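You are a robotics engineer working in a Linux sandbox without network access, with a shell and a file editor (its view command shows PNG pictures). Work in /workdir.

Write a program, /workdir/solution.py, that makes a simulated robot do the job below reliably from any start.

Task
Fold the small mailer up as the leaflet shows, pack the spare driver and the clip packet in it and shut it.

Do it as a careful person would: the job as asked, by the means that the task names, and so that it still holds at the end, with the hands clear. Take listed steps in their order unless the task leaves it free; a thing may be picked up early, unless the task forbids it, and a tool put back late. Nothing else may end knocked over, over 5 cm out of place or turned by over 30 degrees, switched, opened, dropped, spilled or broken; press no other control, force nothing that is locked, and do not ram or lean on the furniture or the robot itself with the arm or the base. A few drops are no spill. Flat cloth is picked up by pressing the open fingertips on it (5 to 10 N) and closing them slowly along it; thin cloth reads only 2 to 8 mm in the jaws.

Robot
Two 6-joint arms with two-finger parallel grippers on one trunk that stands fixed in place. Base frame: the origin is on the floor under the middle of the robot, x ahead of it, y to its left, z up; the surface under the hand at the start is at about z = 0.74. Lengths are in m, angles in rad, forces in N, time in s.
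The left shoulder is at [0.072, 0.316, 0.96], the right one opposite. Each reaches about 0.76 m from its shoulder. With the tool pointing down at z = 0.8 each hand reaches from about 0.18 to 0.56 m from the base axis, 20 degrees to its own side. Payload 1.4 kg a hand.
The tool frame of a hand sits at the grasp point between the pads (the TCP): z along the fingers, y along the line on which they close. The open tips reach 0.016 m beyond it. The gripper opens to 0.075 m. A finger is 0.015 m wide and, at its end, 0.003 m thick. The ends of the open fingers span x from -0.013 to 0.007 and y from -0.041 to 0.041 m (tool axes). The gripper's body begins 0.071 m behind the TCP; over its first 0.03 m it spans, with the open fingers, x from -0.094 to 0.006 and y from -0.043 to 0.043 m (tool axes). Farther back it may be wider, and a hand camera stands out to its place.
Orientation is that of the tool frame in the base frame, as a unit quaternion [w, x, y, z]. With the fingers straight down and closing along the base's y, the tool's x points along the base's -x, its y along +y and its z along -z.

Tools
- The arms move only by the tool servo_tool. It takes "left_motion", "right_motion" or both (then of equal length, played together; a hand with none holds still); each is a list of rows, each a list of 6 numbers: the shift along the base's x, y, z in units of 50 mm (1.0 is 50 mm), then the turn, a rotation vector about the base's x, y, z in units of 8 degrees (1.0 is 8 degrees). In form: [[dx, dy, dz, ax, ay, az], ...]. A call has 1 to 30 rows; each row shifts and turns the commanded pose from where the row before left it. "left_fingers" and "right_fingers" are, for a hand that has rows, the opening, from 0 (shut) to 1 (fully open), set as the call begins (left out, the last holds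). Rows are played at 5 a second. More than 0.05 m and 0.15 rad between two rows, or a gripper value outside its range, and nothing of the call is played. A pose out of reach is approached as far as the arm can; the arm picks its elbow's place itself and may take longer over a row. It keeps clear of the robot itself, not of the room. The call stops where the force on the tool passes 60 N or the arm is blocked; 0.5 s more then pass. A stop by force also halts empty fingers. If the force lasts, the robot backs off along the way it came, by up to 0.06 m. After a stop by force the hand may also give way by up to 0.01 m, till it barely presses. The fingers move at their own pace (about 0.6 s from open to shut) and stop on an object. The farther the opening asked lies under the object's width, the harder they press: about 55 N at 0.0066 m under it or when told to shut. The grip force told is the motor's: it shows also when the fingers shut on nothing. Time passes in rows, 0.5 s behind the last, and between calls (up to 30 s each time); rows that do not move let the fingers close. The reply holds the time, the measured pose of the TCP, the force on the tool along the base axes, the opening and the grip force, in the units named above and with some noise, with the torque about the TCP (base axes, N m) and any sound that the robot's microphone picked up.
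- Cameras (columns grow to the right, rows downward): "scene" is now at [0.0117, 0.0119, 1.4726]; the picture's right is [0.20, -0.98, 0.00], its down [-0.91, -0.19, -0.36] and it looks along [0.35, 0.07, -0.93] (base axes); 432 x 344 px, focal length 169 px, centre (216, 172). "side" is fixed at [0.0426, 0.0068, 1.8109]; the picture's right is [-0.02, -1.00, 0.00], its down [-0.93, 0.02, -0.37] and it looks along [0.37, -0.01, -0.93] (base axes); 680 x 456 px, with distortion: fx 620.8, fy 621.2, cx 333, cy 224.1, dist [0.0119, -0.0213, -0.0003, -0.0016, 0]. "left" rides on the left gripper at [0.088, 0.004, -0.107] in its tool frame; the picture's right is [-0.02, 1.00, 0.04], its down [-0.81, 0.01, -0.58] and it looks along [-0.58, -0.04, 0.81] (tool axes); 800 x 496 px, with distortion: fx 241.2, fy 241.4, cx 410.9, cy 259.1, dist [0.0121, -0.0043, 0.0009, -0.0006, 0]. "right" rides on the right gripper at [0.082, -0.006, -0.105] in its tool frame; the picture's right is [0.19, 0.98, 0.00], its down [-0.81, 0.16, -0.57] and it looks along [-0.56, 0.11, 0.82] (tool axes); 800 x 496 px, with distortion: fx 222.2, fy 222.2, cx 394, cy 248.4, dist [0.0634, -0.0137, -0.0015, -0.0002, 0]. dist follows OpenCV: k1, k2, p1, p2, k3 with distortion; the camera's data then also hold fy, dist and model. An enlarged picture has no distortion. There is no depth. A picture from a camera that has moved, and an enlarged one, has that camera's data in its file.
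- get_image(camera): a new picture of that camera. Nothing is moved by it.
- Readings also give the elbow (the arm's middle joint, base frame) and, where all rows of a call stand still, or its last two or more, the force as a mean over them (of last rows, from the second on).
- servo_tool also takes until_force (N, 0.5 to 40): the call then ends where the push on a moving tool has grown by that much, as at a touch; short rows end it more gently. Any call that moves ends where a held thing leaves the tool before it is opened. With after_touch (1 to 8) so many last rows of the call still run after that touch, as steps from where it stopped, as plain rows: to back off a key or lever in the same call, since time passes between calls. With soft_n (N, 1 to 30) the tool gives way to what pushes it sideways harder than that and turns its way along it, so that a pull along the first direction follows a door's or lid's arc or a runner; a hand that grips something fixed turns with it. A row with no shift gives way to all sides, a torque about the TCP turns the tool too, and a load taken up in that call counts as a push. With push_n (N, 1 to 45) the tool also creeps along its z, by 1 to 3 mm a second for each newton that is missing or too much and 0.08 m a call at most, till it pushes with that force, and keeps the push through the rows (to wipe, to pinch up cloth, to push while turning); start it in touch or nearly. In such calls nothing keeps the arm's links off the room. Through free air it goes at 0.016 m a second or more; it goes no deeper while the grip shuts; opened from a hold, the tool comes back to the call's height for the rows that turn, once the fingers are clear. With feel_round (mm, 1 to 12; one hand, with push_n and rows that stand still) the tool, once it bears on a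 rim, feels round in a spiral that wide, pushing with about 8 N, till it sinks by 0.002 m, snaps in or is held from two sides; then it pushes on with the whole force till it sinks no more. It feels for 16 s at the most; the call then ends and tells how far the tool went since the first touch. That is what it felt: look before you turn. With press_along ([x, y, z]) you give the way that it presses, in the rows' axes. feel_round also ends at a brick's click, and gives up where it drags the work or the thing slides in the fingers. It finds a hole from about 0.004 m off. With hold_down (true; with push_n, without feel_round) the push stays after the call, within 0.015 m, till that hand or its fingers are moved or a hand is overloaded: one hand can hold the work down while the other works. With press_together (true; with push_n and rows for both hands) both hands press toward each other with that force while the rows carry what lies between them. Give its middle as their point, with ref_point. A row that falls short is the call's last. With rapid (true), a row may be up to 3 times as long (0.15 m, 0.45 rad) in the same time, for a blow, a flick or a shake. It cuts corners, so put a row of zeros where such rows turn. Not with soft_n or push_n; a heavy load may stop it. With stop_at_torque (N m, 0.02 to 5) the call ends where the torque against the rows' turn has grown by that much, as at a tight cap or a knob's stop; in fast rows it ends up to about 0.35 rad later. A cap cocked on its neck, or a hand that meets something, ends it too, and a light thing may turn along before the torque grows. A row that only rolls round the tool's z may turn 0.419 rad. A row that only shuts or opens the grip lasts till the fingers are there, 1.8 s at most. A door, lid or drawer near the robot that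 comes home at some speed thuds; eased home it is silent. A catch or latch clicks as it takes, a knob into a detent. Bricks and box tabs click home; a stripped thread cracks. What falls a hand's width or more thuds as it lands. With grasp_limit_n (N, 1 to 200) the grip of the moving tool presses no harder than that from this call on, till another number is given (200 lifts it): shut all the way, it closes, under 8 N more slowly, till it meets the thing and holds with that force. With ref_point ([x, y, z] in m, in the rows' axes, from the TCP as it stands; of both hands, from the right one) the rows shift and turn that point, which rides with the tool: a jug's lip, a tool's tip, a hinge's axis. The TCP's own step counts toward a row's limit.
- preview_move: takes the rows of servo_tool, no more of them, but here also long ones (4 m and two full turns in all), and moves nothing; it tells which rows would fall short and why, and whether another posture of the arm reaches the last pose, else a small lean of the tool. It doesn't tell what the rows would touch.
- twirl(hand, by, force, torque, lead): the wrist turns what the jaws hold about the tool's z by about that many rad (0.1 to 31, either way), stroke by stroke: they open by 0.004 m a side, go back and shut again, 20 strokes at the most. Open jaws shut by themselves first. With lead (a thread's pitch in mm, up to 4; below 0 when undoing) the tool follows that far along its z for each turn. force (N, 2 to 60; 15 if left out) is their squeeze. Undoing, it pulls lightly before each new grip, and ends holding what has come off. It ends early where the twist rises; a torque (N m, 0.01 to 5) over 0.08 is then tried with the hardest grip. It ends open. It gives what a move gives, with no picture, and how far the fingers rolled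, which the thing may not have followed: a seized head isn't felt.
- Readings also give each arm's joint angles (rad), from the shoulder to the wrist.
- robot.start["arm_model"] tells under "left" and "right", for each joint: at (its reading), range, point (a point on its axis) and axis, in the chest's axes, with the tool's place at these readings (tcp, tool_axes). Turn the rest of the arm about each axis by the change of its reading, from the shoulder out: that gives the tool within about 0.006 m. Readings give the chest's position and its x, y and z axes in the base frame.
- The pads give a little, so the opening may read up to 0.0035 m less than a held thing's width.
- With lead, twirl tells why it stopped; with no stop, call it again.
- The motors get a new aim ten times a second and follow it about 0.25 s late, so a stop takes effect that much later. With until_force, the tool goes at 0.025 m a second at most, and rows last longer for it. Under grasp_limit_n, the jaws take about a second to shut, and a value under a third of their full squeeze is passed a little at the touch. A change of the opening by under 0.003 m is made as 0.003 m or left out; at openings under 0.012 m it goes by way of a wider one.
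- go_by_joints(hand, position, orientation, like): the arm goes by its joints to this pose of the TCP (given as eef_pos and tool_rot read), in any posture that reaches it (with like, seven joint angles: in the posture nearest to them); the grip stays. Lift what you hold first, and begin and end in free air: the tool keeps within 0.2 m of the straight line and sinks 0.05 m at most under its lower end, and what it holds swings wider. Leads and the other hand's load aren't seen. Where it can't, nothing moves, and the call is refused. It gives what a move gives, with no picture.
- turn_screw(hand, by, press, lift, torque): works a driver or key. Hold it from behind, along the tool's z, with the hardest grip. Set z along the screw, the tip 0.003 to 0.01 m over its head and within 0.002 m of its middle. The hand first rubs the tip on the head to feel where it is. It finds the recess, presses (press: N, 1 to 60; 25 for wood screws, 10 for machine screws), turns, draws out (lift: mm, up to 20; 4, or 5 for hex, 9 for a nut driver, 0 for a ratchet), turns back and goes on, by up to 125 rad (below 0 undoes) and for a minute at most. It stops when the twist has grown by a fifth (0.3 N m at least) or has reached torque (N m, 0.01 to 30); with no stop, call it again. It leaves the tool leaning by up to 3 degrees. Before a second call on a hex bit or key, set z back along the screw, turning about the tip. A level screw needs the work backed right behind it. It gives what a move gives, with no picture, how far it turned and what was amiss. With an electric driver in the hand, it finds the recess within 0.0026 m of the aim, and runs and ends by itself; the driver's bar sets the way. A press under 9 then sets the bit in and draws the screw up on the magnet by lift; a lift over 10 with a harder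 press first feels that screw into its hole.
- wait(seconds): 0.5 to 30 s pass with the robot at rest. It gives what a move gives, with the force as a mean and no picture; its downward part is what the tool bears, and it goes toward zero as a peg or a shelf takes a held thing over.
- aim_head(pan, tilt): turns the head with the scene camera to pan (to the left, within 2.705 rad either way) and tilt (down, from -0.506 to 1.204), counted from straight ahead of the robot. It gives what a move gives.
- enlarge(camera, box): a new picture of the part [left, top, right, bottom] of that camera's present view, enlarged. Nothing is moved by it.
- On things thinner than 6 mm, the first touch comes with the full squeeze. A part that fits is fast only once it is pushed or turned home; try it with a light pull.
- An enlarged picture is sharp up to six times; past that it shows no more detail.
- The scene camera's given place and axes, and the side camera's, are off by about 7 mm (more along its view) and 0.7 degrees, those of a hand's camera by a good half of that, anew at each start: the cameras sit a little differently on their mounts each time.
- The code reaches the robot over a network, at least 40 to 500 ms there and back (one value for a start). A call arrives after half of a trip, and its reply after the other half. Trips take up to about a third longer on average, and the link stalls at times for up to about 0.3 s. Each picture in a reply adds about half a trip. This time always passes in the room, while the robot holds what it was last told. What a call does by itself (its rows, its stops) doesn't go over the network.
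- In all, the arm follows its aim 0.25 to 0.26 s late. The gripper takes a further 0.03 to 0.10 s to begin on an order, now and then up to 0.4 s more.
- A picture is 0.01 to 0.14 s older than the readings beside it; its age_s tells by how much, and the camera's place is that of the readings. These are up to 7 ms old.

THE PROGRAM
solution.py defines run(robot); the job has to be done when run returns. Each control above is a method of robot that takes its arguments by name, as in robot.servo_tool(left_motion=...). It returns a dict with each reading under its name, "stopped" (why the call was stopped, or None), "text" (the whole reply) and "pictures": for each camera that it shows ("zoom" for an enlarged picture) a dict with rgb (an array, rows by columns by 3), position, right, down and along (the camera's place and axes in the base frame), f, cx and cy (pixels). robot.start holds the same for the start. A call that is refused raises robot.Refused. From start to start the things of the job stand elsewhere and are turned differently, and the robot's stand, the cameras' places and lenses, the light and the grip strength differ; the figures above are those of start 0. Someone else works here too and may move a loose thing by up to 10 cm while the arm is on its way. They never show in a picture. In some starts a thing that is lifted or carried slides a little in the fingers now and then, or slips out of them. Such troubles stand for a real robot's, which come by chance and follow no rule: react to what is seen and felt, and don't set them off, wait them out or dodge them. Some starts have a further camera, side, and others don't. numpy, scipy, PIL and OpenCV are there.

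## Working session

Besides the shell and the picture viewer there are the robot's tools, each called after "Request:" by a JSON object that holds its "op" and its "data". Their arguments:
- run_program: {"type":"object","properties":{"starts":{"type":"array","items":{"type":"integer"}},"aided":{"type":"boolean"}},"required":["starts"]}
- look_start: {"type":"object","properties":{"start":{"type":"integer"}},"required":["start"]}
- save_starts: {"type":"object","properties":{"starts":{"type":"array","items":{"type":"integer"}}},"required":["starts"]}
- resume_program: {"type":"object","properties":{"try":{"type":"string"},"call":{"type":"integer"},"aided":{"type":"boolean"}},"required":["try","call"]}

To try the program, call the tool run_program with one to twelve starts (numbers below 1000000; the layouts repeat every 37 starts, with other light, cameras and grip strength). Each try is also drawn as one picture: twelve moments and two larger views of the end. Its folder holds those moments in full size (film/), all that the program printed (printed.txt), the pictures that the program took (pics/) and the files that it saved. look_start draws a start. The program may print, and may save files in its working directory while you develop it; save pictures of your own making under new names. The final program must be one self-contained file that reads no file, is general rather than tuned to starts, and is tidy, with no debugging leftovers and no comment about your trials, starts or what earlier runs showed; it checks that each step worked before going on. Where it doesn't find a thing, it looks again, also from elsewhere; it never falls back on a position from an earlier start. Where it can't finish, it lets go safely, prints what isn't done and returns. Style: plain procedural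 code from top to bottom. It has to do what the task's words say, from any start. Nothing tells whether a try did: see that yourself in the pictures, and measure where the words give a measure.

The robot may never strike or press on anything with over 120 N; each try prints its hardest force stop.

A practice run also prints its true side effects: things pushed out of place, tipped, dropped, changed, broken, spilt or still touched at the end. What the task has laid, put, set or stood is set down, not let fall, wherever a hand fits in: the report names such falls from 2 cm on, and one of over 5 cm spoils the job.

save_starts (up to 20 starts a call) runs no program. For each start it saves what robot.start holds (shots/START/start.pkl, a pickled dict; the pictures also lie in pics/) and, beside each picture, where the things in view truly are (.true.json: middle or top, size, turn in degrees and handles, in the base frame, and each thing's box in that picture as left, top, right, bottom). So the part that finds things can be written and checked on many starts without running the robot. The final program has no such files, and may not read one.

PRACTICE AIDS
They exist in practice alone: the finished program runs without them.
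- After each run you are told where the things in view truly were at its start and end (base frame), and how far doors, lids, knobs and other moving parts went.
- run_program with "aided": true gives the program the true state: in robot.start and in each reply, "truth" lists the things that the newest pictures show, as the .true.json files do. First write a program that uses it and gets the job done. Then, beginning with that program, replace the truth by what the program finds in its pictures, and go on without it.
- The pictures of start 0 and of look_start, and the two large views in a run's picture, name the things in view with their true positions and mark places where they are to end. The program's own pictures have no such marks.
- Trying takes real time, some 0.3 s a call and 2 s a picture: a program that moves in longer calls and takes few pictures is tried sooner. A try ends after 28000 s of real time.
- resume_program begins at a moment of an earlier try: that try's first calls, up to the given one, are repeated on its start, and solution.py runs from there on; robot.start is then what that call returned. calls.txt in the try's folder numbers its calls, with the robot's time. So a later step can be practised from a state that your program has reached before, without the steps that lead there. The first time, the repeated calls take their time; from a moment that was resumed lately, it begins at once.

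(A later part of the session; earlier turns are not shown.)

View /workdir/v/side0.png

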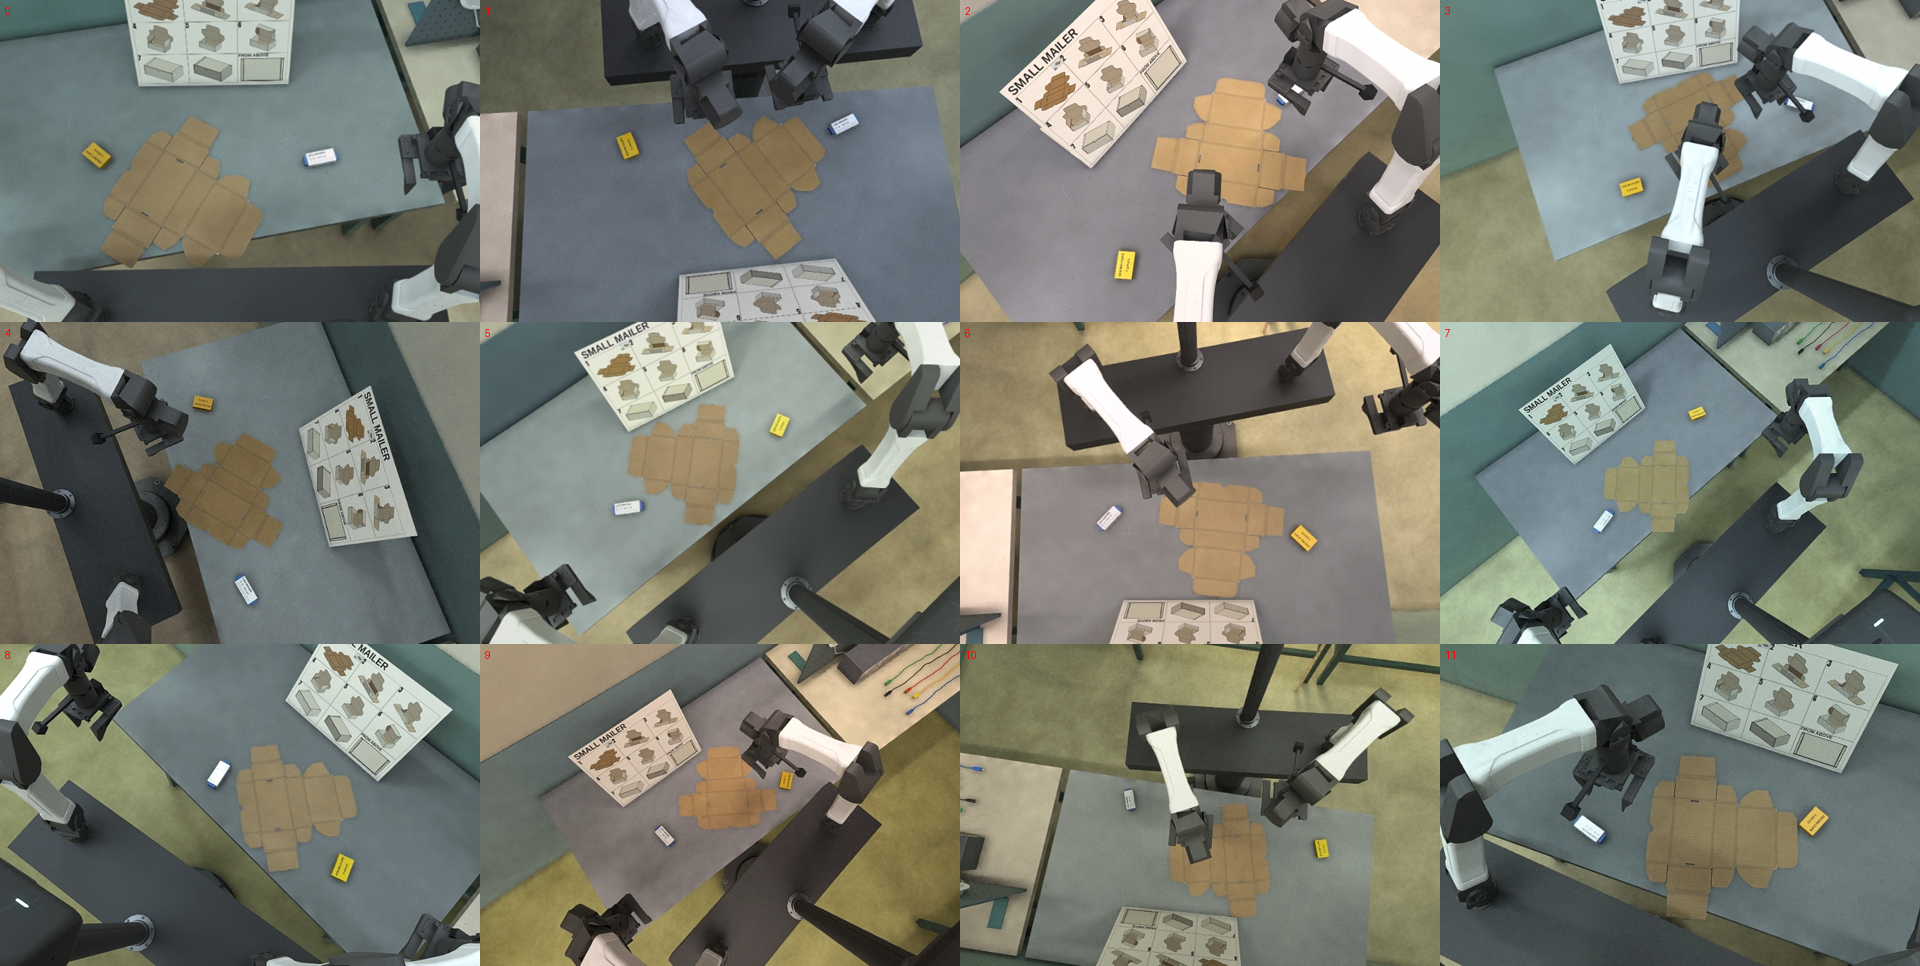

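View /workdir/v/a.png

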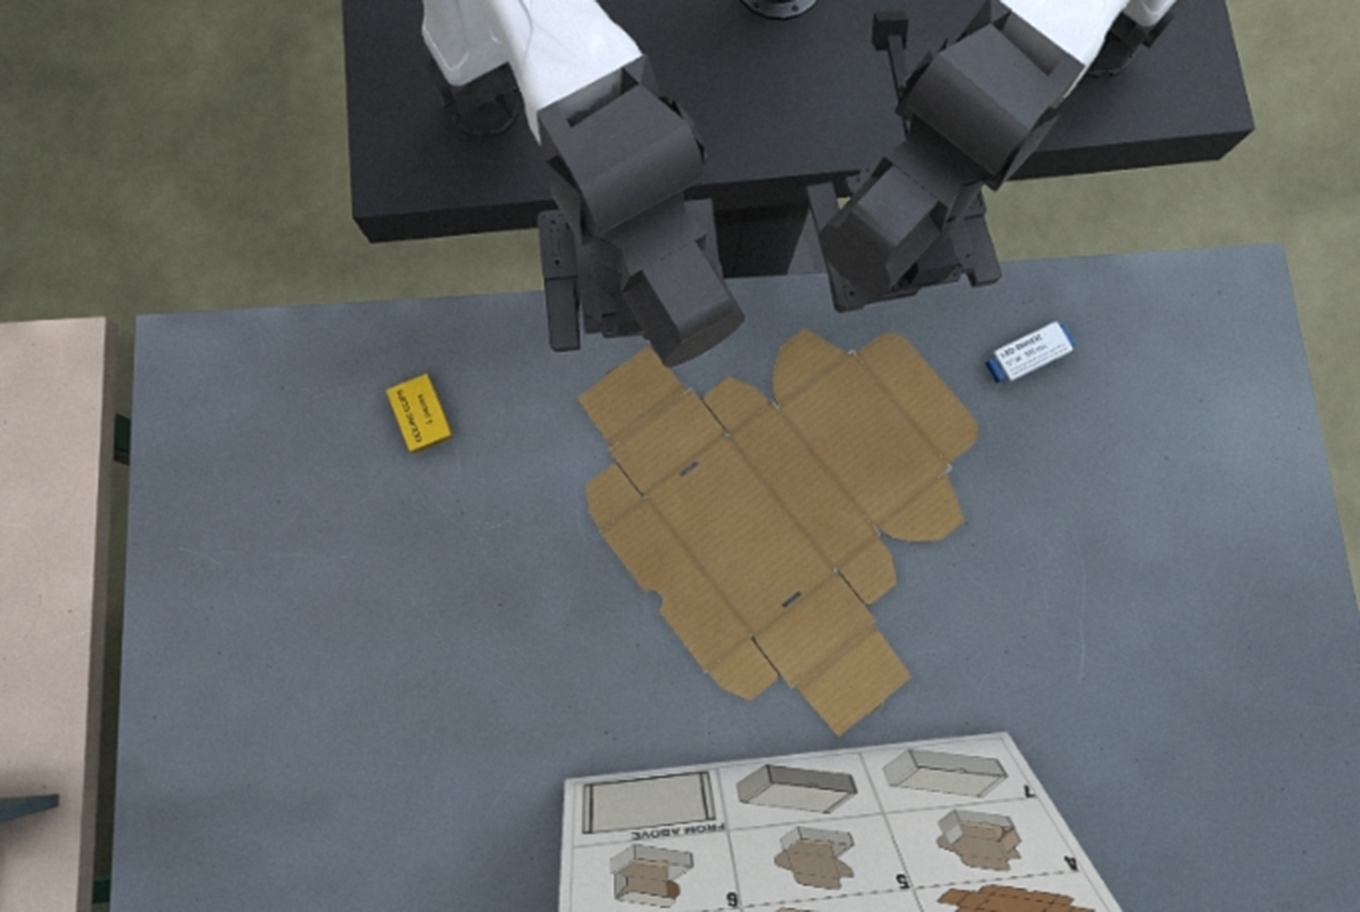

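```bash
cd /workdir; cat > solution.py <<'E'
import numpy as np, json
def run(robot):
    print(json.dumps(robot.start.get('truth')))
    r=robot.enlarge(camera='scene',box=[180,20,300,115])
    print(r['text']); print({k:v for k,v in r['pictures']['zoom'].items() if k!='rgb'}, r['pictures']['zoom']['rgb'].shape)
    print(r.keys())
    r=robot.enlarge(camera='scene',box=[190,28,255,78])
    r=robot.enlarge(camera='scene',box=[225,35,295,95])
    r=robot.enlarge(camera='scene',box=[190,58,255,112])
    r=robot.enlarge(camera='scene',box=[145,105,255,205])
    print(json.dumps(r.get('truth')))
    r=robot.enlarge(camera='side',box=[170,0,420,130])
    r=robot.enlarge(camera='side',box=[130,150,390,395])
    r=robot.enlarge(camera='side',box=[180,0,300,80])
    r=robot.enlarge(camera='side',box=[290,0,420,80])
    r=robot.servo_tool(left_motion=[[0,0,0,0,0,0]]*3,left_fingers=0)
    print(r['text']); print(r.keys(), r['pictures'].keys())
    print(json.dumps(r.get('truth')))
    r=robot.aim_head(pan=0,tilt=1.0)
    print(r['text']); print(r.keys(), r['pictures'].keys())
    r=robot.wait(seconds=0.5)
    print(r['text']); print(r.keys(), r['pictures'].keys())
    r=robot.get_image(camera='left')
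    print(r['text']); print(r.keys(), r['pictures'].keys())
    r=robot.preview_move(left_motion=[[6,-12,0,0,0,0]])
    print(r)
E
```

```text
(no output)
```

Request:
{"op": "run_program", "data": {"starts": [0], "aided": true}}

```text
start 0: the program ran to its end; ended at 6 s after 14 calls; force stops 0; side effects: none; picture: runs/003_start0/film.png
truly, at the start (base frame, m): small mailer middle [0.383, 0.188, 0.741], turned 150.0 degrees; spare driver middle [0.456, -0.223, 0.748], turned -79.0 degrees; small mailer inside top [0.381, 0.185, 0.743], turned 150.0 degrees; clip packet middle [0.469, 0.362, 0.749], turned 50.0 degrees; small mailer right front ear middle [0.331, 0.311, 0.741], turned to -0.0 degrees (shut 90.0, open 0.0); small mailer right inner wall middle [0.227, 0.28, 0.741], turned to -0.0 degrees (shut 90.0, open 0.0); small mailer right wall top middle [0.254, 0.264, 0.741], turned to -0.0 degrees (shut 90.0, open 0.0); small mailer right outer wall middle [0.282, 0.248, 0.741], turned to -0.0 degrees (shut 90.0, open 0.0); small mailer tuck flap middle [0.264, -0.014, 0.741], turned to -0.0 degrees (shut 90.0, open 0.0); small mailer front wall middle [0.424, 0.257, 0.741], turned to 0.0 degrees (shut 90.0, open 0.0)
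truly, at the end (base frame, m): small mailer middle [0.383, 0.188, 0.741], turned 150.0 degrees; spare driver middle [0.456, -0.223, 0.748], turned -79.0 degrees; small mailer inside top [0.381, 0.185, 0.743], turned 150.0 degrees; clip packet middle [0.469, 0.362, 0.749], turned 50.0 degrees; small mailer right front ear middle [0.331, 0.311, 0.741], turned to -0.0 degrees (shut 90.0, open 0.0); small mailer right inner wall middle [0.227, 0.28, 0.741], turned to -0.0 degrees (shut 90.0, open 0.0); small mailer right wall top middle [0.254, 0.264, 0.741], turned to -0.0 degrees (shut 90.0, open 0.0); small mailer right outer wall middle [0.282, 0.248, 0.741], turned to -0.0 degrees (shut 90.0, open 0.0); small mailer tuck flap middle [0.264, -0.014, 0.741], turned to -0.0 degrees (shut 90.0, open 0.0); small mailer front wall middle [0.424, 0.257, 0.741], turned to 0.0 degrees (shut 90.0, open 0.0)
truly, parts that move: small mailer right front ear turns from 90 (shut) to 0 (open) degrees: -0 at the start, -0 to -0 on the way, -0 at the end; small mailer right inner wall turns from 90 (shut) to 0 (open) degrees: -0 at the start, -0 to -0 on the way, -0 at the end; small mailer right wall top turns from 90 (shut) to 0 (open) degrees: -0 at the start, -0 to -0 on the way, -0 at the end; small mailer right outer wall turns from 90 (shut) to 0 (open) degrees: -0 at the start, -0 to -0 on the way, -0 at the end; small mailer tuck flap turns from 90 (shut) to 0 (open) degrees: -0 at the start, -0 to -0 on the way, -0 at the end; small mailer front wall turns from 90 (shut) to 0 (open) degrees: 0 at the start, 0 to 0 on the way, 0 at the end
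ght_eef_pos', 'right_tool_rot', 'right_force', 'right_mean force', 'right_torque', 'right_finger_gap', 'right_finger_force', 'right_joint angles', 'right_elbow', 'chest position', 'chest axes', 'head pan, tilt', 'truth', 'pictures']) dict_keys([])
taken
dict_keys(['stopped', 'text', 'taken', 'truth', 'pictures']) dict_keys(['left'])
{'stopped': None, 'text': 'left hand would fall short: row 1 (row 1: joint 4 at its end (1 is at the shoulder); short by 0.19 m and 0.0 rad; no clear posture reaches the last pose from here)', 'left hand would fall short': 'row 1 (row 1: joint 4 at its end (1 is at the shoulder); short by 0.19 m and 0.0 rad; no clear posture reaches the last pose from here)', 'truth': [{'name': 'small mailer', 'centre': [0.383, 0.188, 0.741], 'size': [0.176, 0.103, 0.003], 'yaw': 150.0, 'tilt': 0, 'foot_top_z': [0.74, 0.743]}, {'name': 'spare driver', 'centre': [0.456, -0.223, 0.748], 'size': [0.09, 0.035, 0.017], 'yaw': -79.0, 'tilt': 0, 'foot_top_z': [0.74, 0.757]}, {'name': 'small mailer inside', 'top': [0.381, 0.185, 0.743], 'size': [0.132, 0.076], 'yaw': 150.0}, {'name': 'clip packet', 'centre': [0.469, 0.362, 0.749], 'size': [0.065, 0.042, 0.017], 'yaw': 50.0, 'tilt': 0, 'foot_top_z': [0.74, 0.757]}, {'name': 'small mailer right front ear', 'centre': [0.331, 0.311, 0.741], 'handles': [[0.314, 0.316, 0.741]], 'moves': 'turns', 'axis': [0.51, 0.86, 0.0], 'pivot': [0.351, 0.301, 0.741], 'now': -0.0, 'shut_open': [90.0, 0.0]}, {'name': 'small mailer right inner wall', 'centre': [0.227, 0.28, 0.741], 'handles': [[0.209, 0.29, 0.741]], 'moves': 'turns', 'axis': [0.51, 0.86, 0.0], 'pivot': [0.251, 0.266, 0.741], 'now': -0.0, 'shut_open': [90.0, 0.0]}, {'name': 'small mailer right wall top', 'centre': [0.254, 0.264, 0.741], 'moves': 'turns', 'axis': [0.51, 0.86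, 0.0], 'pivot': [0.257, 0.262, 0.741], 'now': -0.0, 'shut_open': [90.0, 0.0]}, {'name': 'small mailer right outer wall', 'centre': [0.282, 0.248, 0.741], 'moves': 'turns', 'axis': [0.51, 0.86, 0.0], 'pivot': [0.307, 0.233, 0.741], 'now': -0.0, 'shut_open': [90.0, 0.0]}, {'name': 'small mailer tuck flap', 'centre': [0.264, -0.014, 0.741], 'handles': [[0.255, -0.029, 0.741]], 'moves': 'turns', 'axis': [-0.86, 0.51, 0.0], 'pivot': [0.277, 0.008, 0.741], 'now': -0.0, 'shut_open': [90.0, 0.0]}, {'name': 'small mailer front wall', 'centre': [0.424, 0.257, 0.741], 'moves': 'turns', 'axis': [0.86, -0.51, 0.0], 'pivot': [0.409, 0.232, 0.741], 'now': 0.0, 'shut_open': [90.0, 0.0]}], 'pictures': {}}
```

```bash
cd /workdir; ls -R runs/003_start0; cat runs/003_start0/calls.txt; cut -c1-1200 runs/003_start0/printed.txt | grep -v '^\[{'
```

```text
runs/003_start0:
calls.txt
film
film.png
pics
printed.txt
solution.py

runs/003_start0/film:
00_0s.png
01_0s.png
02_0s.png
03_5s.png
04_5s.png
05_5s.png
06_5s.png
07_5s.png
08_5s.png
09_6s.png
10_6s.png
11_6s.png

runs/003_start0/pics:
000_left.json
000_left.png
000_right.json
000_right.png
000_scene.json
000_scene.png
000_side.json
000_side.png
001_zoom.json
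001_zoom.png
002_zoom.json
002_zoom.png
003_zoom.json
003_zoom.png
004_zoom.json
004_zoom.png
005_zoom.json
005_zoom.png
006_zoom.json
006_zoom.png
007_zoom.json
007_zoom.png
008_zoom.json
008_zoom.png
009_zoom.json
009_zoom.png
014_left.json
014_left.png
1 0.1 s enlarge
2 0.2 s enlarge
3 0.4 s enlarge
4 0.5 s enlarge
5 0.7 s enlarge
6 0.8 s enlarge
7 1.0 s enlarge
8 1.1 s enlarge
9 1.3 s enlarge
10 3.0 s servo_tool
11 4.2 s aim_head
12 5.3 s wait
13 5.4 s get_image
14 5.5 s preview_move
3.60 times; it has an f, cx and cy of its own
{'position': array([0.0117, 0.0119, 1.4726]), 'right': array([ 0.201 , -0.9796,  0.    ]), 'down': array([-0.913 , -0.1874, -0.3624]), 'along': array([ 0.355 ,  0.0728, -0.932 ]), 'f': 607.5, 'cx': 129.6, 'cy': 548.2, 'age_s': 0.035} (344, 432, 3)
dict_keys(['stopped', 'text', '3.60 times; it has an f, cx and cy of its own', 'truth', 'pictures'])
clock: 3.0
left_eef_pos: [0.2412, 0.5992, 0.9528]
left_tool_rot: [-0.002, -0.001, 1.0, 0.005]
left_force: [-0.1, -1.2, -0.9]
left_mean force: [0.01, 0.4, 0.29]
left_torque: [-0.02, -0.01, -0.03]
left_finger_gap: 0.0
left_finger_force: 37.1
left_joint angles: [-0.922, 0.393, 0.0, 1.461, 1.281, 1.58, -0.92]
left_elbow: [0.133, 0.3958, 1.204]
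right_eef_pos: [0.3038, -0.3912, 0.9503]
right_tool_rot: [0.0, 0.001, 1.0, -0.005]
right_force: [1.1, 0.9, 0.3]
right_mean force: [0.14, 0.05, -0.1]
right_torque: [-0.01, 0.01, 0.0]
right_finger_gap: 0.0749
right_finger_force: 0.0
right_joint angles: [-0.302, 0.119, 0.0, 1.819, 1.203, 1.58, -0.3]
right_elbow: [0.109, -0.3149, 1.222]
left joints allow a turn about the tool's z of: [1.047, -3.142]
chest position: [0.0001, 0.0001, 0.9601]
chest axes: [[1.0, 0.0, 0.0], [0.0, 1.0, 0.0], [0.0, 0.0, 1.0]]
head pan, tilt: [0.202, 1.201]
dict_keys(['stopped', 'text', 'clock', 'left_eef_pos', 'left_tool_rot', 'left_force', 'left_mean force', 'left_torque', 'left_finger_gap', 'left_finger_force', 'left_joint angles', 'left_elbow', 'right_eef_pos', 'right_tool_rot', 'right_force', 'right_mean force', 'right_torque', 'right_finger_gap', 'right_finger_force', 'right_joint angles', 'right_elbow', "left joints allow a turn about the tool's z of", 'chest position', 'chest axes', 'head pan, tilt', 'truth', 'pictures']) dict_keys([])
clock: 4.2
left_eef_pos: [0.2412, 0.5992, 0.9528]
left_tool_rot: [-0.002, -0.001, 1.0, 0.005]
left_force: [0.0, 0.4, 0.1]
left_torque: [0.01, -0.02, 0.0]
left_finger_gap: 0.0
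left_finger_force: 37.1
left_joint angles: [-0.922, 0.393, 0.0, 1.461, 1.281, 1.58, -0.92]
left_elbow: [0.133, 0.3958, 1.204]
right_eef_pos: [0.3038, -0.3912, 0.9503]
right_tool_rot: [0.0, 0.001, 1.0, -0.005]
right_force: [0.3, -0.5, 0.7]
right_torque: [0.0, 0.02, 0.0]
right_finger_gap: 0.0749
right_finger_force: 0.0
right_joint angles: [-0.302, 0.119, 0.0, 1.819, 1.203, 1.58, -0.3]
right_elbow: [0.109, -0.3149, 1.222]
chest position: [0.0001, 0.0001, 0.9601]
chest axes: [[1.0, 0.0, 0.0], [0.0, 1.0, 0.0], [0.0, 0.0, 1.0]]
head pan, tilt: [0.002, 0.998]
dict_keys(['stopped', 'text', 'clock', 'left_eef_pos', 'left_tool_rot', 'left_force', 'left_torque', 'left_finger_gap', 'left_finger_force', 'left_joint angles', 'left_elbow', 'right_eef_pos', 'right_tool_rot', 'right_force', 'right_torque', 'right_finger_gap', 'right_finger_force', 'right_joint angles', 'right_elbow', 'chest position', 'chest axes', 'head pan, tilt', 'truth', 'pictures']) dict_keys([])
clock: 5.3
left_eef_pos: [0.2412, 0.5992, 0.9528]
left_tool_rot: [-0.002, -0.001, 1.0, 0.005]
left_force: [1.1, -0.7, 0.2]
left_mean force: [0.24, 0.28, 0.15]
left_torque: [0.01, 0.01, -0.01]
left_finger_gap: 0.0
left_finger_force: 37.1
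left_joint angles: [-0.922, 0.393, 0.0, 1.461, 1.281, 1.58, -0.92]
left_elbow: [0.133, 0.3958, 1.204]
right_eef_pos: [0.3038, -0.3912, 0.9503]
right_tool_rot: [0.0, 0.001, 1.0, -0.005]
right_force: [-0.4, 0.1, -0.3]
right_mean force: [0.04, 0.38, 0.11]
right_torque: [0.04, 0.02, 0.05]
right_finger_gap: 0.0749
right_finger_force: 0.1
right_joint angles: [-0.302, 0.119, 0.0, 1.819, 1.203, 1.58, -0.3]
right_elbow: [0.109, -0.3149, 1.222]
chest position: [0.0001, 0.0001, 0.9601]
chest axes: [[1.0, 0.0, 0.0], [0.0, 1.0, 0.0], [0.0, 0.0, 1.0]]
head pan, tilt: [0.0, 0.998]
dict_keys(['stopped', 'text', 'clock', 'left_eef_pos', 'left_tool_rot', 'left_force', 'left_mean force', 'left_torque', 'left_finger_gap', 'left_finger_force', 'left_joint angles', 'left_elbow', 'right_eef_pos', 'right_tool_rot', 'right_force', 'right_mean force', 'right_torque', 'right_finger_gap', 'right_finger_force', 'right_joint angles', 'right_elbow', 'chest position', 'chest axes', 'head pan, tilt', 'truth', 'pictures']) dict_keys([])
taken
dict_keys(['stopped', 'text', 'taken', 'truth', 'pictures']) dict_keys(['left'])
{'stopped': None, 'text': 'left hand would fall short: row 1 (row 1: joint 4 at its end (1 is at the shoulder); short by 0.19 m and 0.0 rad; no clear posture reaches the last pose from here)', 'left hand would fall short': 'row 1 (row 1: joint 4 at its end (1 is at the shoulder); short by 0.19 m and 0.0 rad; no clear posture reaches the last pose from here)', 'truth': [{'name': 'small mailer', 'centre': [0.383, 0.188, 0.741], 'size': [0.176, 0.103, 0.003], 'yaw': 150.0, 'tilt': 0, 'foot_top_z': [0.74, 0.743]}, {'name': 'spare driver', 'centre': [0.456, -0.223, 0.748], 'size': [0.09, 0.035, 0.017], 'yaw': -79.0, 'tilt': 0, 'foot_top_z': [0.74, 0.757]}, {'name': 'small mailer inside', 'top':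 [0.381, 0.185, 0.743], 'size': [0.132, 0.076], 'yaw': 150.0}, {'name': 'clip packet', 'centre': [0.469, 0.362, 0.749], 'size': [0.065, 0.042, 0.017], 'yaw': 50.0, 'tilt': 0, 'foot_top_z': [0.74, 0.757]}, {'name': 'small mailer right front ear', 'centre': [0.331, 0.311, 0.741], 'handles': [[0.314, 0.316, 0.741]], 'moves': 'turns', 'axis': [0.51, 0.86, 0.0], 'pivot': [0.351, 0.301, 0.741], 'now': -0.0, 'shut_open': [90.0, 0.0]}, {'name': 'small mailer right inner wall', 'centre': [0.227, 0.28, 0.74
```

View /workdir/runs/003_start0/film.png

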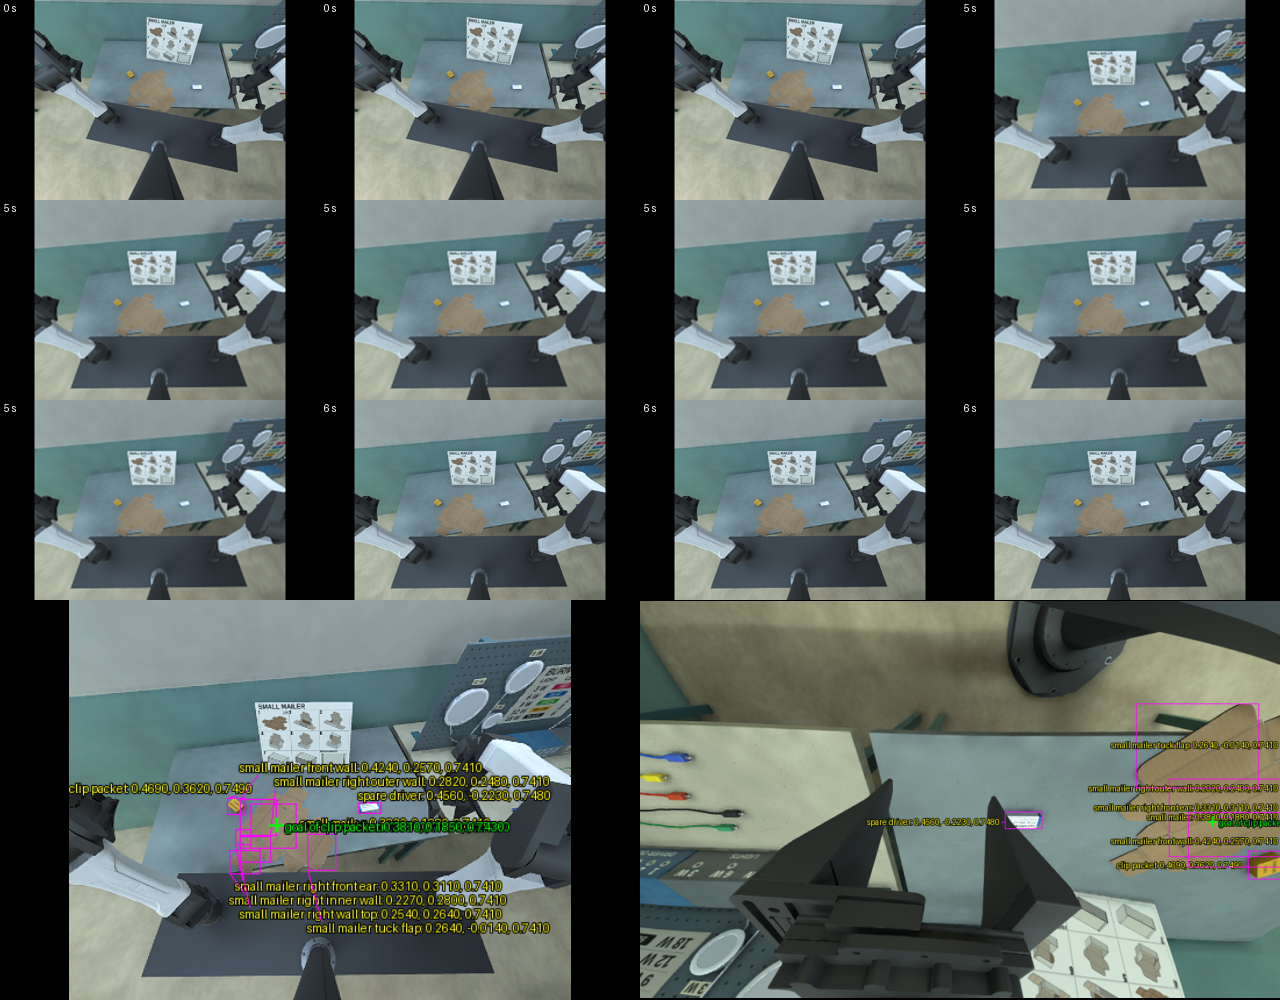

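```bash
cd /workdir; cat > dev/mont.py <<'E'
import sys,os
from PIL import Image, ImageDraw
# usage: mont.py out cols width files...
out,cols,w=sys.argv[1],int(sys.argv[2]),int(sys.argv[3])
fs=sys.argv[4:]
ims=[Image.open(f).convert('RGB') for f in fs]
ims=[i.resize((w,int(i.height*w/i.width)),Image.LANCZOS) for i in ims]
h=max(i.height for i in ims)
rows=(len(ims)+cols-1)//cols
M=Image.new('RGB',(cols*w,rows*h))
for k,(i,f) in enumerate(zip(ims,fs)):
    ImageDraw.Draw(i).text((3,3),os.path.basename(f)[:-4],fill='red')
    M.paste(i,(k%cols*w,k//cols*h))
M.save(out)
E
python3 dev/mont.py v/a.png 2 860 runs/003_start0/pics/00[1-4]_zoom.png; python3 dev/mont.py v/b.png 1 1300 runs/003_start0/pics/007_zoom.png;  python3 dev/mont.py v/c.png 2 800 runs/003_start0/pics/00[689]_zoom.png runs/003_start0/pics/014_left.png
```

```text
(no output)
```

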